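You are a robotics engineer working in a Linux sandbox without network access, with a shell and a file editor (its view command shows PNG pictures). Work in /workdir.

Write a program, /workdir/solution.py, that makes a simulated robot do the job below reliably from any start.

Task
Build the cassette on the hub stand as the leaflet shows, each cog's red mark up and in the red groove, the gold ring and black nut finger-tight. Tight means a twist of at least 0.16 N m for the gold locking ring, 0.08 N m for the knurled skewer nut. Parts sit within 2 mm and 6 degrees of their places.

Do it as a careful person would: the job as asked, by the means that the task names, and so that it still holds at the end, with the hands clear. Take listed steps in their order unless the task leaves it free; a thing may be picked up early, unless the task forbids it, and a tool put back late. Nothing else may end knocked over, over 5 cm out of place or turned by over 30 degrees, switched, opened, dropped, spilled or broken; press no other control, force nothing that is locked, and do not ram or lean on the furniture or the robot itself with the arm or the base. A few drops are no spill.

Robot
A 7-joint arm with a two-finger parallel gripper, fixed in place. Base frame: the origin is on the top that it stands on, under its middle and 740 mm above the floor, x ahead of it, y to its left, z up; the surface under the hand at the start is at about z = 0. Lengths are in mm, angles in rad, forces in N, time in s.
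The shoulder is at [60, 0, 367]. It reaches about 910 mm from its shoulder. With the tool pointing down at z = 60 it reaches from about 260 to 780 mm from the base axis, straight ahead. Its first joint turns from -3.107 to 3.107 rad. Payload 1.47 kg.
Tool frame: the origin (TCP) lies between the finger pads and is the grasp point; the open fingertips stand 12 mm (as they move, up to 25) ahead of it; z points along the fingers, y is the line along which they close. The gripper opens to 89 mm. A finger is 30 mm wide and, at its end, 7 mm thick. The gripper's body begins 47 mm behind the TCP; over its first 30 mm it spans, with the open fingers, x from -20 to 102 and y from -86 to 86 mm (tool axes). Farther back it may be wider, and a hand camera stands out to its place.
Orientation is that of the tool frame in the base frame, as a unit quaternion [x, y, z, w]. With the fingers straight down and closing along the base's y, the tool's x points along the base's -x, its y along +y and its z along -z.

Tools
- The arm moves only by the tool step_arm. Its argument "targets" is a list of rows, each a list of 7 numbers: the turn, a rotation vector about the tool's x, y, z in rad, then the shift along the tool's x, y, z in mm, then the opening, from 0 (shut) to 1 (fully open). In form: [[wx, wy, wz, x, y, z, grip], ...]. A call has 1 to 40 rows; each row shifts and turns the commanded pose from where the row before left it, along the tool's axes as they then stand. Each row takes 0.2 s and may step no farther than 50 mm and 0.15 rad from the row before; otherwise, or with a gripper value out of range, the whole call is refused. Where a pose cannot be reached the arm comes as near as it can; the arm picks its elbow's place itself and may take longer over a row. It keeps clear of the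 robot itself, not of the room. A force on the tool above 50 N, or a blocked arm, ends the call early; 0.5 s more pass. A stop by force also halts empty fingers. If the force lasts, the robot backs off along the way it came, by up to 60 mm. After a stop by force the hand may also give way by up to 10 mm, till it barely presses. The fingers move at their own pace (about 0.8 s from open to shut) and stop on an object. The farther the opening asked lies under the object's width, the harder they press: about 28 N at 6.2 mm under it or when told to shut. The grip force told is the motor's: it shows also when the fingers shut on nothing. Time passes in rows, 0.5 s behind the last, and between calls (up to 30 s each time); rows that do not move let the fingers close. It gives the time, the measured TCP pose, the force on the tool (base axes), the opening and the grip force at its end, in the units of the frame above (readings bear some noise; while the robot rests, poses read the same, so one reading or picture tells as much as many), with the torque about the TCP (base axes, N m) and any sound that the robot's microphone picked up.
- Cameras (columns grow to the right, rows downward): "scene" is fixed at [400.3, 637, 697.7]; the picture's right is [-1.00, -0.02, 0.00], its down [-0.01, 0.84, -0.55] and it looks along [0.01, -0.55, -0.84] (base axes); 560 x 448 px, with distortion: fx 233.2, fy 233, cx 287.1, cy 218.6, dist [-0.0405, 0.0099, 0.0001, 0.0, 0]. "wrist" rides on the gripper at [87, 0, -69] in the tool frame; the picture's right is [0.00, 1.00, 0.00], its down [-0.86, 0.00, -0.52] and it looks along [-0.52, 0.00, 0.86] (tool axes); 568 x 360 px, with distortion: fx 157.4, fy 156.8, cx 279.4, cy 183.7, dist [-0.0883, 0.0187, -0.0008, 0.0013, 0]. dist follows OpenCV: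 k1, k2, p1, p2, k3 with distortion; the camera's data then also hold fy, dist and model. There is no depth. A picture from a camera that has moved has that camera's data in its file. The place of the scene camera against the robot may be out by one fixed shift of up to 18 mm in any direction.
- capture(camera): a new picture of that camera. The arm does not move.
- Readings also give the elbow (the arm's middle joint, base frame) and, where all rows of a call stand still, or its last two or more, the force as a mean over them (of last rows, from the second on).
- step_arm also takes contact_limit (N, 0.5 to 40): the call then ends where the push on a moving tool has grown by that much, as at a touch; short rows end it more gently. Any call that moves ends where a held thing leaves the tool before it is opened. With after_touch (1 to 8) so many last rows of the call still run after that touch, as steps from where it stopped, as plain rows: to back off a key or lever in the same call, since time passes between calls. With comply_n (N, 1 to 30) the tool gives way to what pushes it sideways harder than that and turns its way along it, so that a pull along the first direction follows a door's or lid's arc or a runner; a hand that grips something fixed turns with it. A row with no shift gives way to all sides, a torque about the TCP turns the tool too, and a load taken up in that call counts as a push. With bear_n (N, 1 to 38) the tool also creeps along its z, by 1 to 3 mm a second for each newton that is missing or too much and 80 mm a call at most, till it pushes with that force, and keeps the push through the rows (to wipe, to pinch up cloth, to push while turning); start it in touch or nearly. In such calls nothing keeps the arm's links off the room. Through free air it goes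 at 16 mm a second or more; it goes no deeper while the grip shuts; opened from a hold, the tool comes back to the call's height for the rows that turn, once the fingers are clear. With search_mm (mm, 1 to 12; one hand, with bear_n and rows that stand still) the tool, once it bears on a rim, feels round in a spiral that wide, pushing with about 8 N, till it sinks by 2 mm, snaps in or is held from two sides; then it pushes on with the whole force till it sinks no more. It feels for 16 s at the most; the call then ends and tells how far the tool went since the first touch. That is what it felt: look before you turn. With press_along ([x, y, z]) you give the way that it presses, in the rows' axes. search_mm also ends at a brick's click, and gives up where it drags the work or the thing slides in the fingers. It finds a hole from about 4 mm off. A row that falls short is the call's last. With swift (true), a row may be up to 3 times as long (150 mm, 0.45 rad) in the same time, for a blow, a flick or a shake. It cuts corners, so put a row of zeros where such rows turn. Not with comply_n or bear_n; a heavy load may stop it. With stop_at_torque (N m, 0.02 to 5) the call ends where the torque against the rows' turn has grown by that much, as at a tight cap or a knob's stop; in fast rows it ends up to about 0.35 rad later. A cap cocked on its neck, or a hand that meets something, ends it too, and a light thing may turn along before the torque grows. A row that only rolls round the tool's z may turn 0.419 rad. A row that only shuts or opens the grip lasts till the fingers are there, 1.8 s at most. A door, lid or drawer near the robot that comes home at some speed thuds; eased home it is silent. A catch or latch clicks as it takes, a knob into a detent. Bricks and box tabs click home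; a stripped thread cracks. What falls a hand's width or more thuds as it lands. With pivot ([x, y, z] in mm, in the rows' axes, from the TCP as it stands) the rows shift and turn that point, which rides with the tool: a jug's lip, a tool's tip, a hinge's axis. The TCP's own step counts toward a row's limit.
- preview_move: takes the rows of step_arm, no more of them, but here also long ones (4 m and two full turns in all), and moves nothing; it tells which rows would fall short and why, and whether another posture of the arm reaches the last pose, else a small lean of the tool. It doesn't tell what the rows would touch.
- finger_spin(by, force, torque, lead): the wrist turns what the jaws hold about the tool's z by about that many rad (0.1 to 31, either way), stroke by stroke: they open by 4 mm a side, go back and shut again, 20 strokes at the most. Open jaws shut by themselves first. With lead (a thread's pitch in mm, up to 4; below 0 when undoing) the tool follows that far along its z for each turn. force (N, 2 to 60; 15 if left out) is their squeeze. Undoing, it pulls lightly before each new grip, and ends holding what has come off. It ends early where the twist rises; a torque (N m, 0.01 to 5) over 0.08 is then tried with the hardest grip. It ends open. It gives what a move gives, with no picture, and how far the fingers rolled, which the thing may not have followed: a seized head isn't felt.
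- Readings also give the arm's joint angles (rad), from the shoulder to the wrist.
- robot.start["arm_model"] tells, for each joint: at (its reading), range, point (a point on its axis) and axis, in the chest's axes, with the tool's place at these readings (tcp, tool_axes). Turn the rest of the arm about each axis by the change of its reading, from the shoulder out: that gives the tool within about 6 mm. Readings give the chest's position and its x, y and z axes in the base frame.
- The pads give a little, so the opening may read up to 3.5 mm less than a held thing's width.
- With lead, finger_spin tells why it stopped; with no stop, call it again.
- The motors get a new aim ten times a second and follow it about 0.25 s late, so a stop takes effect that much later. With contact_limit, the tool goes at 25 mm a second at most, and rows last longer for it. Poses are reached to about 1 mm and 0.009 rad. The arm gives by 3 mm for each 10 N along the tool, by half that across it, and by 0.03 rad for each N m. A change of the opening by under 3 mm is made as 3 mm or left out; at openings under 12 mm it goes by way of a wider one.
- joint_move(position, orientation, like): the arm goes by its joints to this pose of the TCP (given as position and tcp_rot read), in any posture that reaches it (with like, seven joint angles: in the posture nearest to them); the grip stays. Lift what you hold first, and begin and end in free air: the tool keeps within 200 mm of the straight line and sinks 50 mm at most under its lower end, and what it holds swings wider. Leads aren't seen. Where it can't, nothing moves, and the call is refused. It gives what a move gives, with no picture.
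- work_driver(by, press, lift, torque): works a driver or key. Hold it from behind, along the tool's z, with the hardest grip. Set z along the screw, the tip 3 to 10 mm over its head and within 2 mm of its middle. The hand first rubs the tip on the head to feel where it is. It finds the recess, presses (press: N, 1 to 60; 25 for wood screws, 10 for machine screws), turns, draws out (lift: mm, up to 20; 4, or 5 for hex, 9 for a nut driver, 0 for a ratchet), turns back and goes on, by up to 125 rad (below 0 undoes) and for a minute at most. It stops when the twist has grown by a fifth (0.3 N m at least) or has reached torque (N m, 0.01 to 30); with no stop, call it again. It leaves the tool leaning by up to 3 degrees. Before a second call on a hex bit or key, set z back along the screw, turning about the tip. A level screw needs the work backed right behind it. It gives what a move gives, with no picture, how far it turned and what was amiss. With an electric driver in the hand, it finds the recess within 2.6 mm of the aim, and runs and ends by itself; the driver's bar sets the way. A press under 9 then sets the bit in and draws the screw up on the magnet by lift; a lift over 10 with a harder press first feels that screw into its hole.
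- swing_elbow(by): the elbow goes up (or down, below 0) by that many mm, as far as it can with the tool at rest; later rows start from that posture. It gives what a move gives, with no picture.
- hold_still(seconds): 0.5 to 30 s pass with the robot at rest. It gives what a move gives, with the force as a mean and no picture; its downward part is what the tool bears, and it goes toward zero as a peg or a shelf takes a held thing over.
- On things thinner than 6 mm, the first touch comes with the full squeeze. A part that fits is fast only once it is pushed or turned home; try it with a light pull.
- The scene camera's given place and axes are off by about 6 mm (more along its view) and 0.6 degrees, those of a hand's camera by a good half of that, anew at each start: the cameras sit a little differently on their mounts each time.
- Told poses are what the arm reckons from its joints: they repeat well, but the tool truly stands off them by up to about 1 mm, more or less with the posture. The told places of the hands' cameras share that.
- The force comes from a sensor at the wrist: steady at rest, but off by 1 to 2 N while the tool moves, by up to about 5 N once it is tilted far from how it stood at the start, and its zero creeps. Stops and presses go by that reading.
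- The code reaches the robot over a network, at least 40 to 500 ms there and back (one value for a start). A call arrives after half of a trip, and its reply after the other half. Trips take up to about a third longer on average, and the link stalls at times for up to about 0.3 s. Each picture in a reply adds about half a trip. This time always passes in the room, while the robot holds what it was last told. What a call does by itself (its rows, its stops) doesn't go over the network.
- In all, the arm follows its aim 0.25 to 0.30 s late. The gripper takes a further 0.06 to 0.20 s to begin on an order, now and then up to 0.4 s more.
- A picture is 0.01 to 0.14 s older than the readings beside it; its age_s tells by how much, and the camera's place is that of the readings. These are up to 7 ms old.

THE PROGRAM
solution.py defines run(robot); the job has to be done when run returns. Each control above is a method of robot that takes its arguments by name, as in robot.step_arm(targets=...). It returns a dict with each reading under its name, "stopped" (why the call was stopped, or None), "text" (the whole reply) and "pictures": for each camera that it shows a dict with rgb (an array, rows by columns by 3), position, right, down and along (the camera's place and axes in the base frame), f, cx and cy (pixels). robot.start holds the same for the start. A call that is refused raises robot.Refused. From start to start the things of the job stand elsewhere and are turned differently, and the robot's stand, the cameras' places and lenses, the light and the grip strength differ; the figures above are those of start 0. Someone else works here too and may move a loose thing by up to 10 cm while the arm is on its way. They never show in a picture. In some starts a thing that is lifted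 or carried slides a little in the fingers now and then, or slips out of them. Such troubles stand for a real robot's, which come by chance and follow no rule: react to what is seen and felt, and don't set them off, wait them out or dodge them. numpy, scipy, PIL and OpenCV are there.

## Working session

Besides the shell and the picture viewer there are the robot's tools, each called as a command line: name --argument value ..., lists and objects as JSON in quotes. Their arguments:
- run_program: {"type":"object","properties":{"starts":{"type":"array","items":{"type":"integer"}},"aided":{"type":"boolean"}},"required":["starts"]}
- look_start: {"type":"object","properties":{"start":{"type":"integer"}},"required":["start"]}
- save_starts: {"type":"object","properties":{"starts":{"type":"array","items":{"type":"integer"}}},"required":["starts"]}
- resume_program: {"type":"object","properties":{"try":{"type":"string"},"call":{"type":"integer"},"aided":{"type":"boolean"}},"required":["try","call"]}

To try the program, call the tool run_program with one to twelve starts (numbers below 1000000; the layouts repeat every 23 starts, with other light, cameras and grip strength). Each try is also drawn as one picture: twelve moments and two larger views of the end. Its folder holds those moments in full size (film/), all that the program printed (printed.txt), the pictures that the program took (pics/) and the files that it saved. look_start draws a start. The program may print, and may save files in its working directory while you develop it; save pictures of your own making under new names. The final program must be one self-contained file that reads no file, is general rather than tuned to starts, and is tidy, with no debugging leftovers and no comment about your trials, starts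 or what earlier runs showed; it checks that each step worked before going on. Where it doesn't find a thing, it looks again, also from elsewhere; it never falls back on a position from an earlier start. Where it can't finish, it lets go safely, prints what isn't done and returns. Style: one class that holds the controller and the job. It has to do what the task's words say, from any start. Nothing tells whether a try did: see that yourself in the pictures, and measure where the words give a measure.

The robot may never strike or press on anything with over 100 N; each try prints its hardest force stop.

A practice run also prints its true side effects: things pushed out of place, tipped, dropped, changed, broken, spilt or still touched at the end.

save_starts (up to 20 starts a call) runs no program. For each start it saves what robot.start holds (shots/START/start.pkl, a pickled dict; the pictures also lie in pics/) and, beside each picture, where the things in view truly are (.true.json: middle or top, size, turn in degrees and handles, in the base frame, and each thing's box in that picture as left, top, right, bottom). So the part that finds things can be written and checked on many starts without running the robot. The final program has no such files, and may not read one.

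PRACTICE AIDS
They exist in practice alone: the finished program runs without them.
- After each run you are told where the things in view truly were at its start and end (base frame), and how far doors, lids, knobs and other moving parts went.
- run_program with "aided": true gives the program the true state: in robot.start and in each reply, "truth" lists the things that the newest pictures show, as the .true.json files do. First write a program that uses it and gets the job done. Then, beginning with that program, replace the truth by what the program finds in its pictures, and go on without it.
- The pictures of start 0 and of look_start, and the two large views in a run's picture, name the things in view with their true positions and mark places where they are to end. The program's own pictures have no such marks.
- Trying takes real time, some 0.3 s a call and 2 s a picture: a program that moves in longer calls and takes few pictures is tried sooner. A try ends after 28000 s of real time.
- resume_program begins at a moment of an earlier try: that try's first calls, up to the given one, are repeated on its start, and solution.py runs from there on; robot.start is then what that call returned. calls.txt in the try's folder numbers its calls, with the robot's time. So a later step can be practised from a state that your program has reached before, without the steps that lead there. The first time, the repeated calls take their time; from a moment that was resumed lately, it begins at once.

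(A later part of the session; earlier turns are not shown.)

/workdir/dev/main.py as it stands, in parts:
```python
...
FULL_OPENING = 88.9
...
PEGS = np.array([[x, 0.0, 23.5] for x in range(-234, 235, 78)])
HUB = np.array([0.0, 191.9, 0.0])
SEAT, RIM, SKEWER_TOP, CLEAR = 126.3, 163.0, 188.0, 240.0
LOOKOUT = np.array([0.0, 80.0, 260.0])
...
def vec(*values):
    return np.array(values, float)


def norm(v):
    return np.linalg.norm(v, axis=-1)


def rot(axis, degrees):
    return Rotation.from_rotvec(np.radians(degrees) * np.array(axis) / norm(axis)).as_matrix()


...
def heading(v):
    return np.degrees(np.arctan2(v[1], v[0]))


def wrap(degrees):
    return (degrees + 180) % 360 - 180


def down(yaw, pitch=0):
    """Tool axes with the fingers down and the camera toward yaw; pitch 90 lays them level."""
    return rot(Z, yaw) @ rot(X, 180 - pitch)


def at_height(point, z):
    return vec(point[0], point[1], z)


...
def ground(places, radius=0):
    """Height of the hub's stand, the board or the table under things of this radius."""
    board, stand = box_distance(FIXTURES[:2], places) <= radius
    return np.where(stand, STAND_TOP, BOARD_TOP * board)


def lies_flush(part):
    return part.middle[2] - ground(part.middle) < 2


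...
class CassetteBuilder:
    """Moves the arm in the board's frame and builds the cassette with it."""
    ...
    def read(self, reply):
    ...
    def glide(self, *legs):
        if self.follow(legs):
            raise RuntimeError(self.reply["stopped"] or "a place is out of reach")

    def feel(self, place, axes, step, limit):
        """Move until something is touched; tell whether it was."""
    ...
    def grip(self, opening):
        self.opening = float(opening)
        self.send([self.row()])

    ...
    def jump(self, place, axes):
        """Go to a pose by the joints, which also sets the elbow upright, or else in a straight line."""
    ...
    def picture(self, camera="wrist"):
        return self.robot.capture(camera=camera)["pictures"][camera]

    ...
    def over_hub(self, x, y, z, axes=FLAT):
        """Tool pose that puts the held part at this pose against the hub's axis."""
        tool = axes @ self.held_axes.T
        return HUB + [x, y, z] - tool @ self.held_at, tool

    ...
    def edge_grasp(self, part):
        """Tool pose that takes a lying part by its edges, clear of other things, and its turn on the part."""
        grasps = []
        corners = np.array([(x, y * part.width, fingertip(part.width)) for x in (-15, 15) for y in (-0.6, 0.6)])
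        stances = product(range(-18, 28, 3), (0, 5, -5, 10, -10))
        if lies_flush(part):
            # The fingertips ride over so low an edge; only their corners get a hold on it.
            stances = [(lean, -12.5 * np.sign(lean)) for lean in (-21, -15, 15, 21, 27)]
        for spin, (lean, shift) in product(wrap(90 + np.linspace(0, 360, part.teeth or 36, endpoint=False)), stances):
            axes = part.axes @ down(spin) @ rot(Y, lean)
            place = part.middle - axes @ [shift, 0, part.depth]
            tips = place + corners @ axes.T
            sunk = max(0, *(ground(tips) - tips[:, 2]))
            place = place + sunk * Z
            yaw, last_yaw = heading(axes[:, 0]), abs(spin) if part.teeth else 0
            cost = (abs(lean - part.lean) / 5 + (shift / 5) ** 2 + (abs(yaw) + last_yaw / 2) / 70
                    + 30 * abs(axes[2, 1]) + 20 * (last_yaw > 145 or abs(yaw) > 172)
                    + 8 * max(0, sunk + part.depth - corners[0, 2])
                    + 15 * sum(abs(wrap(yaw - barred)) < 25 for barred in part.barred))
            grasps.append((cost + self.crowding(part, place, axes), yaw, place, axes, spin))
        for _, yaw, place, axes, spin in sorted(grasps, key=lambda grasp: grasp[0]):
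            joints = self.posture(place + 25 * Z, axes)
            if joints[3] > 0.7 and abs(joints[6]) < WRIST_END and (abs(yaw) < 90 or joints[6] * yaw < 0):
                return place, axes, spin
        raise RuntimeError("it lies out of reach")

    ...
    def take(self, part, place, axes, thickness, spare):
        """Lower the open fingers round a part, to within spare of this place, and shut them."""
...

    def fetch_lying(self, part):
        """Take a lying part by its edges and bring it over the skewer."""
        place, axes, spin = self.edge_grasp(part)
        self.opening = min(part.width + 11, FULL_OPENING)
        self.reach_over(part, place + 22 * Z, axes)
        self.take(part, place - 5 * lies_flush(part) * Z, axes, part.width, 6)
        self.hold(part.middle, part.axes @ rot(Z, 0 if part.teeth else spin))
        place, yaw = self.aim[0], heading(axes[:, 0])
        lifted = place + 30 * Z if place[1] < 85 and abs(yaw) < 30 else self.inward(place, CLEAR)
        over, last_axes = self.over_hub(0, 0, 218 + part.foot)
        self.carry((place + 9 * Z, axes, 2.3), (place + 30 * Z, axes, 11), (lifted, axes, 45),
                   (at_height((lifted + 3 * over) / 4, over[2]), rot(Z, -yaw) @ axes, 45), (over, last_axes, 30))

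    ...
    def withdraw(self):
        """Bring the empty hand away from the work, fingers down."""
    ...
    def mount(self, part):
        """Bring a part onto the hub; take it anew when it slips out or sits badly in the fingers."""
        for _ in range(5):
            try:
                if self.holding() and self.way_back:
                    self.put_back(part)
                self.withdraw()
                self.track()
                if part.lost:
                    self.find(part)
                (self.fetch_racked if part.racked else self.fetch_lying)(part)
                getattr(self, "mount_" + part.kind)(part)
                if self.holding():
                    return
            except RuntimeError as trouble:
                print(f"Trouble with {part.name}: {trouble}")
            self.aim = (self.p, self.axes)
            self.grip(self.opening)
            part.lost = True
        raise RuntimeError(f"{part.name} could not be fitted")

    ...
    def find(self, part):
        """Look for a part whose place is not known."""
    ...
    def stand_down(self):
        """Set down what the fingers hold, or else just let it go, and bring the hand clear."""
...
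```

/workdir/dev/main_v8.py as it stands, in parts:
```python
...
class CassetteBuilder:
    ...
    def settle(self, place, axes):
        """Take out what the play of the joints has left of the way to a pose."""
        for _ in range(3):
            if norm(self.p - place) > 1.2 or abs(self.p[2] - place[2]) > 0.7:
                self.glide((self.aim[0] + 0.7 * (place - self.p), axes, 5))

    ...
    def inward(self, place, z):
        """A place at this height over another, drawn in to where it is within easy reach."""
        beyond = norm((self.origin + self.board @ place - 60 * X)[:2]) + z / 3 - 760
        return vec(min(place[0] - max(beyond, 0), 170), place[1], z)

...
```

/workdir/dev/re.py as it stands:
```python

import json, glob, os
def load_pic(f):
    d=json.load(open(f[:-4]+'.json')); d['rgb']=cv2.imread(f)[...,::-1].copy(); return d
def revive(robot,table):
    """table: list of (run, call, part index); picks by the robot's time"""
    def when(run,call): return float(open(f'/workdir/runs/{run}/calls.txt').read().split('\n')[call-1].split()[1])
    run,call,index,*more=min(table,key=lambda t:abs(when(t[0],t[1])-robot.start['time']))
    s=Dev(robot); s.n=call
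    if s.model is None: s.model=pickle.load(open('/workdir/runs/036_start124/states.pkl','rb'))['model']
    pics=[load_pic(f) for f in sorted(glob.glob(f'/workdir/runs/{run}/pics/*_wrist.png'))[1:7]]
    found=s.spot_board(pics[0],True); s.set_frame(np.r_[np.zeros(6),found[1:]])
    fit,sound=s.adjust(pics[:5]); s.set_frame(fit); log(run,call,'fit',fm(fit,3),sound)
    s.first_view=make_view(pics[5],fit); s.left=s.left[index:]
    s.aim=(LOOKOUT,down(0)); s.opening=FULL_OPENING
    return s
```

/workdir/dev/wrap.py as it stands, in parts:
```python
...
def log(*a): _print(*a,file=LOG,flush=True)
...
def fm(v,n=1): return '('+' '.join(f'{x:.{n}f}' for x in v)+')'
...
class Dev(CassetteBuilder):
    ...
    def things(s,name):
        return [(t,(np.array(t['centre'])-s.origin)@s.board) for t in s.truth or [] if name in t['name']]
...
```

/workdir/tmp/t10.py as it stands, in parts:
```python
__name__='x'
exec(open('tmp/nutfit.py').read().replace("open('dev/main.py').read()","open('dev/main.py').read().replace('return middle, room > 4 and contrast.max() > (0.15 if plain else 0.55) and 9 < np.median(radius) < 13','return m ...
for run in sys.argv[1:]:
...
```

View /workdir/tmp/m.png

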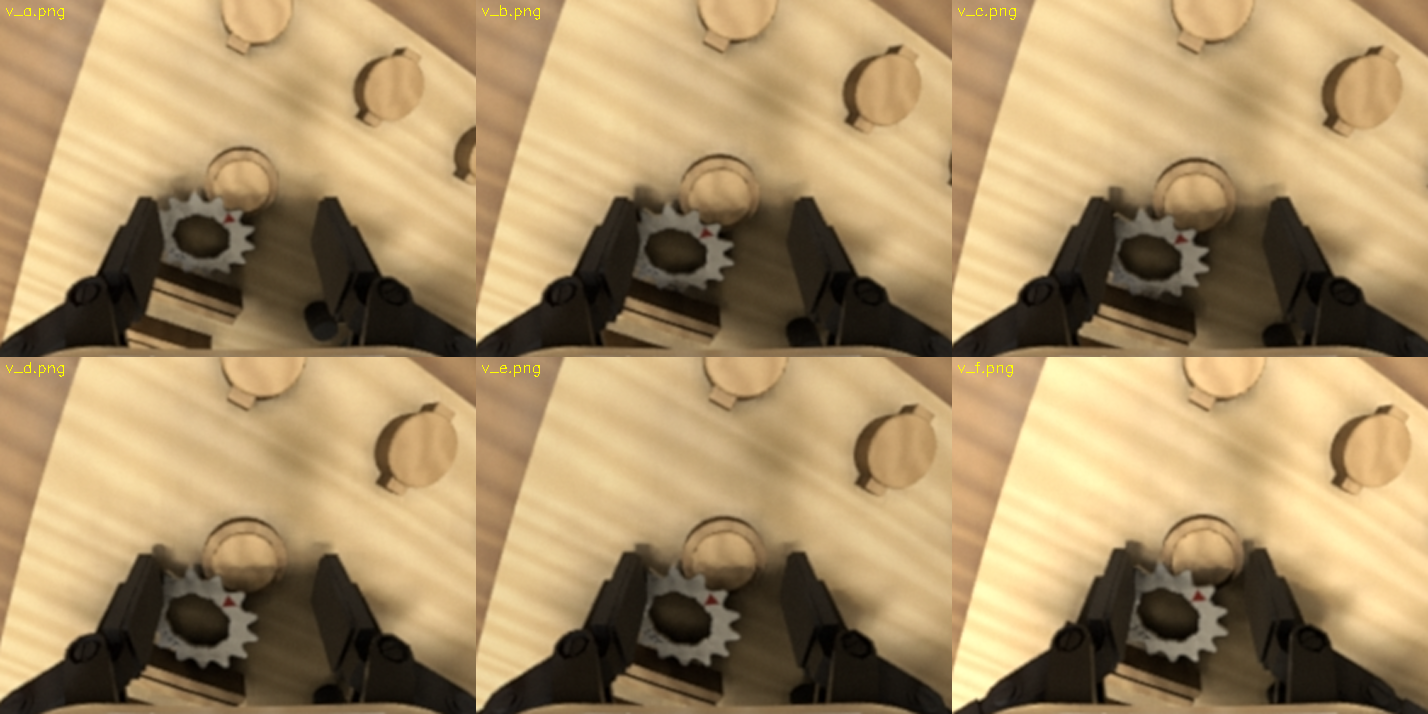

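```bash
cd /workdir
cat dev/e7.py; grep -v "track\|MOVE\|locate\|find" runs/040_*/log.txt | cut -c1-130 | tail -42
```

```text
def run(robot):
    s=Dev(robot).restore('038_start37',45); place,base=s.aim; base=down(heading(base[:,0])); c=vec(99.2,75.8,13)
    log('RES',heading(base[:,0]))
    for lean,off,under in ((-27,0,2.5),(-15,0,2.5),(-40,0,2.5),(20,0,2.5),(-27,0,7)):
        axes=base@rot(Y,lean); corner=vec(-15*np.sign(lean)+off,0,fingertip(60)); at=c-Z-axes@corner
        s.opening=70; s.glide((s.aim[0]+15*Z,s.aim[1],8)); s.arrive((at+12*Z,axes,8)); s.glide((at+5*Z,axes,4)); s.grip(63)
        s.feel(at-6*Z,axes,1,3); g=s.p.copy()
        s.glide((g+0.5*Z,axes,4))
        s.grip(60.5-under); log('RES',lean,'cam z',round((axes@[100,0,-70])[2]),'ground',round((g-at)[2],1),'rose',round(s.p[2]-g[2],1),'gap',s.gap,'force',s.reply['grasp_force'])
        s.follow([(g+6*Z,axes,1.5),(g+25*Z,axes,6)]); s.tru(0,name='fourteen'); log('RES gap',s.gap,s.reply['grasp_force'])
        s.feel(g,axes,3,3); s.grip(70); s.glide((g+25*Z,axes,8)); s.picture(); c=([c for t,c in s.things('fourteen')]+[c])[0]
    s.withdraw()
RES -14.631594805605909
46 82s run P(99.0 75.2 50.8) e(0.0 -0.3 -0.3) F(-0.1 -0.0 -0.1)  g 69.8 
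47 83s run P(96.7 76.7 50.1) e(1.2 -0.1 0.5) F(-0.1 0.3 0.9)  g 69.8 
48 84s run P(94.6 77.7 42.3) e(-1.0 1.0 -0.3) F(-0.2 0.1 0.3)  g 69.8 
49 86s run/grip P(94.6 77.7 42.3) e(-0.9 0.9 -0.3) F(-0.2 0.1 0.2)  g 63.4 
50 88s run/feel P(94.3 77.1 37.1)  F(-0.7 0.3 1.2)  g 63.4 STOP
51 89s run P(94.3 76.9 37.1) e(0.0 -0.1 -0.5) F(0.1 0.1 0.7)  g 63.4 
52 90s run/grip P(94.5 77.2 38.2) e(0.3 0.2 0.6) F(0.1 0.1 0.7)  g 60.1 
RES -27 cam z 17 ground -0.5 rose 1.1 gap 60.1 force 16.7
53 92s run P(94.3 77.0 62.2) e(0.1 -0.1 0.1) F(-0.4 0.2 -0.4)  g 60.1 
   TRUE fourteen (99.2 -116.1 37.0) yaw -1.5 tilt 0 [36.0, 38.0] mine (88.9 -113.5 48.2)
RES gap 60.1 17.1
55 95s run/feel P(94.5 77.2 37.9)  F(-0.3 0.1 0.6)  g 60.5 STOP
56 96s run/grip P(94.5 77.2 37.8) e(0.0 0.0 -0.1) F(-0.2 0.2 0.3)  g 69.8 
57 97s run P(94.4 77.1 62.7) e(0.1 0.0 0.6) F(-0.2 0.1 0.1)  g 69.8 
59 98s run P(94.6 77.3 77.1) e(0.3 0.2 -0.0) F(-0.2 0.1 0.3)  g 69.8 
60 100s run P(90.8 78.2 49.0) e(0.3 0.2 0.7) F(-0.0 0.1 0.5)  g 69.8 
61 101s run P(89.8 78.2 41.1) e(-0.6 0.2 -0.2) F(0.1 0.2 0.3)  g 69.8 
62 102s run/grip P(89.8 78.2 41.2) e(-0.6 0.2 -0.1) F(0.2 0.2 0.2)  g 63.4 
63 104s run/feel P(90.5 78.1 36.1)  F(-0.7 0.1 1.2)  g 63.4 STOP
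64 105s run P(90.6 77.9 36.2) e(0.2 -0.1 -0.4) F(-0.5 0.5 0.3)  g 63.4 
65 106s run/grip P(90.4 78.0 36.9) e(-0.1 -0.1 0.3) F(-0.4 0.0 0.5)  g 60.1 
RES -15 cam z 42 ground -0.2 rose 0.8 gap 60.1 force 16.8
66 108s run P(90.5 78.8 61.0) e(0.0 0.8 -0.1) F(0.0 0.0 -0.3)  g 60.1 
   TRUE fourteen (99.2 -116.1 37.0) yaw -1.5 tilt 0 [36.0, 38.0] mine (88.0 -112.4 46.2)
RES gap 60.1 17.0
68 111s run/feel P(90.9 77.9 36.6)  F(0.1 0.3 1.0)  g 60.1 STOP
69 112s run/grip P(90.2 78.7 36.4) e(-0.6 0.8 -0.2) F(0.0 0.1 0.5)  g 69.8 
70 114s run P(89.3 78.4 60.6) e(-1.2 0.4 -0.5) F(-0.3 0.3 0.0)  g 69.8 
72 115s run P(89.6 78.3 75.7) e(-0.9 0.2 -0.4) F(-0.2 0.2 0.1)  g 69.8 
73 116s run P(93.6 78.0 63.3)  F(0.1 0.2 0.3)  g 69.8  out of reach, approached as far as the arm can: row 3 (row 3: the arm is st
```

```bash
cd /workdir && python - <<'EOF'
s=open('dev/main.py').read()
def rep(a,b):
    global s
    assert s.count(a)==1,(s.count(a),a)
    s=s.replace(a,b)
rep("stances = [(lean, -12.5 * np.sign(lean)) for lean in (-21, -15, 15, 21, 27)]",
    "stances = [(lean, (-15 if part.teeth else -12.5) * np.sign(lean)) for lean in (-21, -15, 15, 21, 27)]")
rep('''    def fetch_lying(self, part):
''','''    def prop_up(self, part, place, axes):
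        """Nip a cog that lies flush, which gives but a frail hold, and lay it on an empty peg."""
        self.feel(place - 5 * Z, axes, 3, 3)
        if norm(self.p - place) > 9:
            raise RuntimeError("the fingers met something beside it")
        while self.opening > part.width + 4:
            self.grip(self.opening - 3.8)
        self.glide((self.p + 3 * Z, axes, 4))
        self.feel(place - 5 * Z, axes, 1, 3)
        self.grip(part.width - 2)
        place, turned = self.p, rot(Z, -heading(axes[:, 0])) @ axes
        peg = PEGS[2] - turned @ ((part.middle - place) @ axes * [1, 0, 1])
        self.glide((place + 6 * Z, axes, 1.5), (place + 30 * Z, axes, 6), (self.inward(place, CLEAR), axes, 20),
                   (at_height(peg, CLEAR), turned, 20), (peg + 15 * Z, turned, 20))
        self.feel(peg, turned, 2, 2)
        self.grip(part.width + 8)

    def fetch_lying(self, part):
''')
rep('''        self.take(part, place - 5 * lies_flush(part) * Z''','''        if part.teeth and lies_flush(part):
            self.prop_up(part, place, axes)
            raise RuntimeError("it has to be taken anew")
        self.take(part, place - 5 * lies_flush(part) * Z''')
open('dev/main.py','w').write(s)
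EOF
cat > dev/e9.py <<'EOF'

def show(s,name):
    r=s.picture('wrist')
    for t,c in s.things(name): log('   TRUE',t['name'][:9],fm(c),'yaw',round(wrap(t['yaw']-s.fit[8])),'tilt',t['tilt'],t['foot_top_z'])
def pu(s,part,place,axes):
    log('PROP',fm(place),'x',fm(axes[:,0],2),'z',fm(axes[:,2],2)); CassetteBuilder.prop_up(s,part,place,axes)
Dev.prop_up=pu
def run(robot):
    s=revive(robot,[('042_start160',279,13)])
    part=s.left[0]; s.fetch_lying(part)
    for x,y,yaw in ((110,70,10),(30,60,-40),(250,110,30),(-20,70,0),(150,-60,0)):
        log('== lay',x,y)
        c=vec(x,y,0); c[2]=ground(c)+5
        place,axes=s.over_hub(*(c-HUB),rot(Z,yaw))
        s.glide((s.inward(place,CLEAR),axes,40),(place+10*Z,axes,30)); s.feel(place,axes,3,3); s.grip(70); s.way_back=[]; part.lost=True
        for _ in range(4):
            try:
                s.withdraw(); s.jump(LOOKOUT,down(0)); s.grip(FULL_OPENING); s.find(part); s.fetch_lying(part); show(s,'fourteen'); break
            except RuntimeError as e:
                log('ERR',e); show(s,'fourteen'); s.aim=(s.p,s.axes)
        else: break
    s.stand_down()
EOF
cat dev/main.py dev/wrap.py dev/re.py dev/e9.py > solution.py
```

```text
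(no output)
```

resume_program --try "runs/042_start160" --call 279 --aided true

```text
start 160: the program crashed; ended at 908 s after 167 calls; force stops 0; side effects: cog is still touched; picture: runs/053_start160/film.png
truly, at the start (base frame, mm): cog spacer middle [308.0, -166.0, 24.0], turned -4.0 degrees; thirty two tooth cog middle [764.0, 52.0, 78.0], turned 176.0 degrees; cog spacer middle [386.0, -172.0, 24.0], turned -4.0 degrees; twenty eight tooth cog middle [355.0, 83.0, 70.0], turned 176.0 degrees; cog spacer middle [463.0, -178.0, 24.0], turned -4.0 degrees; twenty four tooth cog middle [761.0, 5.0, 62.0], turned 176.0 degrees; cog spacer middle [541.0, -184.0, 24.0], turned -4.0 degrees; twenty one tooth cog middle [352.0, 36.0, 56.0], turned 176.0 degrees; cog spacer middle [619.0, -189.0, 24.0], turned -4.0 degrees; eighteen tooth cog middle [348.0, -11.0, 50.0], turned 176.0 degrees; cog spacer middle [697.0, -195.0, 24.0], turned -4.0 degrees; sixteen tooth cog middle [757.0, -42.0, 46.0], turned 176.0 degrees; cog spacer middle [774.0, -201.0, 24.0], turned -4.0 degrees; fourteen tooth cog middle [747.0, -119.0, 21.0], turned -29.0 degrees; twelve tooth cog middle [348.0, -89.0, 22.0], turned 36.0 degrees; gold locking ring middle [452.0, -107.0, 25.0], turned -4.0 degrees
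truly, at the end (base frame, mm): thirty two tooth cog middle [556.0, 8.0, 130.0], turned -5.0 degrees; twenty eight tooth cog middle [555.0, 8.0, 135.0], turned -4.0 degrees; twenty four tooth cog middle [555.0, 8.0, 139.0], turned -4.0 degrees; twenty one tooth cog middle [555.0, 8.0, 144.0], turned -5.0 degrees; eighteen tooth cog middle [556.0, 8.0, 149.0], turned -5.0 degrees; sixteen tooth cog middle [556.0, 8.0, 153.0], turned -4.0 degrees; cog spacer middle [556.0, 8.0, 156.0], turned -4.0 degrees; fourteen tooth cog middle [778.0, -91.0, 72.0], turned 25.0 degrees; twelve tooth cog middle [348.0, -89.0, 22.0], turned 36.0 degrees; gold locking ring middle [452.0, -107.0, 25.0], turned -4.0 degrees; knurled skewer nut middle [657.0, -46.0, 22.0], turned 23.0 degrees; cassette board middle [550.0, -62.0, 14.0], turned -4.0 degrees; hub stand middle [556.0, 8.0, 101.0], turned -4.0 degrees; yellow cycling jersey middle [1058.0, -31.0, 35.0], its own corners (two of the hem, then the upper outer ends) [[1119.0, -11.0, 1.0], [1066.0, -54.0, 1.0], [953.0, -12.0, 1.0], [1036.0, 10.0, 1.0]], the middle of its top edge [1044.0, -8.0, 77.0], 17% lying open; cassette leaflet middle [671.0, 269.0, 133.0], turned -21.0 degrees
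Traceback (most recent call last):
  File "solution.py", line 1230, in run
    s.glide((s.inward(place,CLEAR),axes,40),(place+10*Z,axes,30)); s.feel(place,axes,3,3); s.grip(70); s.way_back=[]; part.lost=True
    ~~~~~~~^^^^^^^^^^^^^^^^^^^^^^^^^^^^^^^^^^^^^^^^^^^^^^^^^^^^^^
  File "solution.py", line 281, in glide
    raise RuntimeError(self.reply["stopped"] or "a place is out of reach")
RuntimeError: a place is out of reach
```

```bash
cd /workdir; grep -E "==|PRINT|ERR|FOUND|PROP|prop_up|TRUE" runs/053_start160/log.txt | cut -c1-140
```

```text
== lay 110 70
FOUND (110.5 69.9 13.0) n (0.00 0.00 1.00) mark (0.15 -0.99 0.00) ['fourteen (111.4 68.6 13.0) yaw 9 tilt 0']
PROP (100.3 70.6 36.3) x (0.96 -0.07 -0.26) z (-0.26 0.02 -0.97)
310 641s prop_up/feel P(100.8 70.6 32.6)  F(0.4 -0.5 1.0)  g 70.8 STOP
311 642s prop_up/grip P(100.9 70.3 33.4) e(0.1 -0.3 0.8) F(0.2 -1.1 2.2)  g 67.2 
312 644s prop_up/grip P(101.1 71.6 33.9) e(0.3 1.0 1.3) F(0.2 -0.5 4.4)  g 64.0 
313 645s prop_up P(100.9 71.9 36.3) e(-0.2 0.3 -0.6) F(0.3 -0.5 0.2)  g 64.0 
314 647s prop_up/feel P(100.7 70.6 34.2)  F(0.0 -0.4 0.6)  g 64.0 STOP
315 648s prop_up/grip P(101.0 71.1 35.5) e(0.3 0.5 1.3) F(0.3 0.4 1.8)  g 58.4 
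316 656s prop_up P(-88.3 0.8 60.3) e(-0.7 0.8 -0.7) F(0.1 -0.5 0.4)  g 58.0 
317 659s prop_up/feel P(-88.5 0.8 46.0) e(-0.9 0.8 -0.0) F(0.3 -0.6 0.4)  g 58.0 
318 660s prop_up/grip P(-88.5 0.8 46.0) e(-0.9 0.8 -0.0) F(0.2 -0.5 0.3)  g 68.0 
ERR it has to be taken anew
   TRUE fourteen  (63.4 53.1 13.0) yaw 9 tilt 0 [12.0, 14.0]
FOUND (63.0 54.6 13.0) n (0.00 -0.00 1.00) mark (0.16 -0.99 0.00) ['fourteen (63.4 53.1 13.0) yaw 9 tilt 0']
PROP (54.1 59.6 36.3) x (0.84 -0.47 -0.26) z (-0.23 0.13 -0.97)
342 707s prop_up/feel P(54.8 59.6 32.6)  F(0.3 -0.1 1.0)  g 70.8 STOP
343 708s prop_up/grip P(54.6 59.2 33.7) e(-0.2 -0.4 1.1) F(0.9 -0.7 2.1)  g 67.2 
344 710s prop_up/grip P(54.8 59.5 34.3) e(0.0 -0.1 1.7) F(1.0 -0.2 4.2)  g 64.0 
345 711s prop_up P(54.0 59.8 37.2) e(-0.8 0.2 -0.1) F(0.3 -0.4 0.2)  g 63.6 
346 713s prop_up/feel P(54.3 59.9 34.2)  F(-0.1 -0.4 0.9)  g 63.6 STOP
347 714s prop_up/grip P(54.8 59.4 35.2) e(0.4 -0.5 1.0) F(0.5 -0.7 1.8)  g 60.3 
348 721s prop_up P(-87.1 -0.5 61.6) e(0.5 -0.5 0.9) F(0.1 -0.3 -0.2)  g 60.3 
349 724s prop_up/feel P(-86.9 -0.4 46.6) e(0.7 -0.4 0.9) F(-0.5 -0.1 0.2)  g 60.3 
350 725s prop_up/grip P(-86.9 -0.4 46.7) e(0.7 -0.4 1.0) F(-0.0 -0.4 0.3)  g 68.0 
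ERR it has to be taken anew
   TRUE fourteen  (-77.1 -1.1 23.0) yaw 38 tilt 0 [22.0, 24.0]
FOUND (-78.1 -0.2 22.8) n (0.00 0.00 1.00) mark (0.62 -0.78 -0.00) ['fourteen (-77.1 -1.1 23.0) yaw 38 tilt 0']
   TRUE fourteen  (1.3 190.0 220.0) yaw 0 tilt 0 [219.0, 221.0]
== lay 30 60
FOUND (31.3 60.3 13.0) n (-0.00 -0.00 1.00) mark (-0.65 -0.76 -0.00) ['fourteen (31.9 58.9 13.0) yaw -40 tilt 0']
PROP (25.2 68.5 36.3) x (0.58 -0.77 -0.26) z (-0.16 0.21 -0.97)
406 832s prop_up/feel P(25.6 68.0 32.6)  F(0.6 -0.1 1.5)  g 70.8 STOP
407 833s prop_up/grip P(25.3 67.2 33.4) e(-0.2 -0.7 0.8) F(-0.5 -0.8 3.1)  g 67.2 
408 835s prop_up/grip P(26.1 69.1 34.3) e(0.5 1.1 1.7) F(-0.6 -0.5 5.1)  g 63.1 
409 836s prop_up P(25.6 69.4 37.3) e(-0.5 0.3 0.0) F(0.1 -0.2 1.0)  g 63.1 
410 838s prop_up/feel P(25.8 69.1 34.8)  F(-0.3 -0.2 1.6)  g 63.1 STOP
411 839s prop_up/grip P(25.7 68.8 35.3) e(-0.1 -0.3 0.5) F(0.2 0.1 2.3)  g 60.1 
412 846s prop_up P(-88.7 -0.5 59.9) e(-0.6 -0.5 -0.9) F(-0.8 -0.2 0.3)  g 60.1 
413 849s prop_up/feel P(-88.2 0.3 45.6)  F(0.0 -0.1 1.3)  g 60.1 STOP
414 850s prop_up/grip P(-88.2 0.3 45.5) e(0.0 0.0 -0.1) F(-0.2 -0.3 1.0)  g 68.0 
ERR it has to be taken anew
   TRUE fourteen  (-77.1 -1.1 23.0) yaw 12 tilt 0 [22.0, 24.0]
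FOUND (-78.1 0.0 23.6) n (0.00 -0.00 1.00) mark (0.21 -0.98 -0.00) ['fourteen (-77.1 -1.1 23.0) yaw 12 tilt 0']
   TRUE fourteen  (0.3 190.9 219.0) yaw -1 tilt 0 [218.0, 220.0]
== lay 250 110
```

```bash
cd /workdir && for r in runs/041_*; do grep -B7 "met something beside" $r/log.txt | grep -E "FOUND|take|reach_over |ERR|PRINT" | cut -c1-170 | head -8; done
```

```text
FOUND (60.0 67.2 13.0) n (-0.00 -0.00 1.00) mark (0.00 -1.00 -0.00) ['eighteen (60.9 66.5 13.0) yaw 1 tilt 0']
111 246s reach_over P(59.7 21.6 270.2) e(0.1 0.8 0.2) F(-0.2 0.0 0.2)  g 88.3 
114 259s reach_over P(51.6 72.1 54.1) e(-0.9 0.6 0.6) F(-0.2 0.1 0.3)  g 88.3 
115 261s take/feel P(52.2 71.6 34.4)  F(0.7 -0.8 1.4)  g 88.3 STOP
PRINT Trouble with the 18-tooth cog: the fingers met something beside it
FOUND (60.0 67.1 13.0) n (0.00 0.00 1.00) mark (0.00 -1.00 0.00) ['eighteen (60.9 66.5 13.0) yaw 1 tilt 0']
147 325s reach_over P(59.3 20.7 270.1) e(0.1 0.3 0.1) F(-0.2 0.0 0.0)  g 88.3 
150 338s reach_over P(51.6 71.5 53.9) e(-0.9 0.1 0.4) F(-0.3 -0.1 0.4)  g 88.3 
```

```bash
cd /workdir && sed -i 's/        for _ in range(5):\n            try/XX/' dev/main.py && python - <<'EOF'
s=open('dev/main.py').read()
a="        for _ in range(5):\n            try:"
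assert s.count(a)==1
open('dev/main.py','w').write(s.replace(a,a.replace('5','6')))
EOF
cp dev/main.py dev/main_v9.py; cat dev/main.py dev/wrap.py > solution.py; awk 'length > 120 {print FILENAME": "FNR}' dev/main.py; timeout 500 python tmp/fake.py 2>&1 | tail -2 | cut -c1-200; tail -1 log.txt | cut -c1-100
```

```text
PRINT Trouble with spacer 1: it is not in sight
PRINT Stopped: spacer 1 could not be fitted. Not done: spacer 1, the 32-tooth cog, spacer 2, the 28-tooth cog, spacer 3,
```

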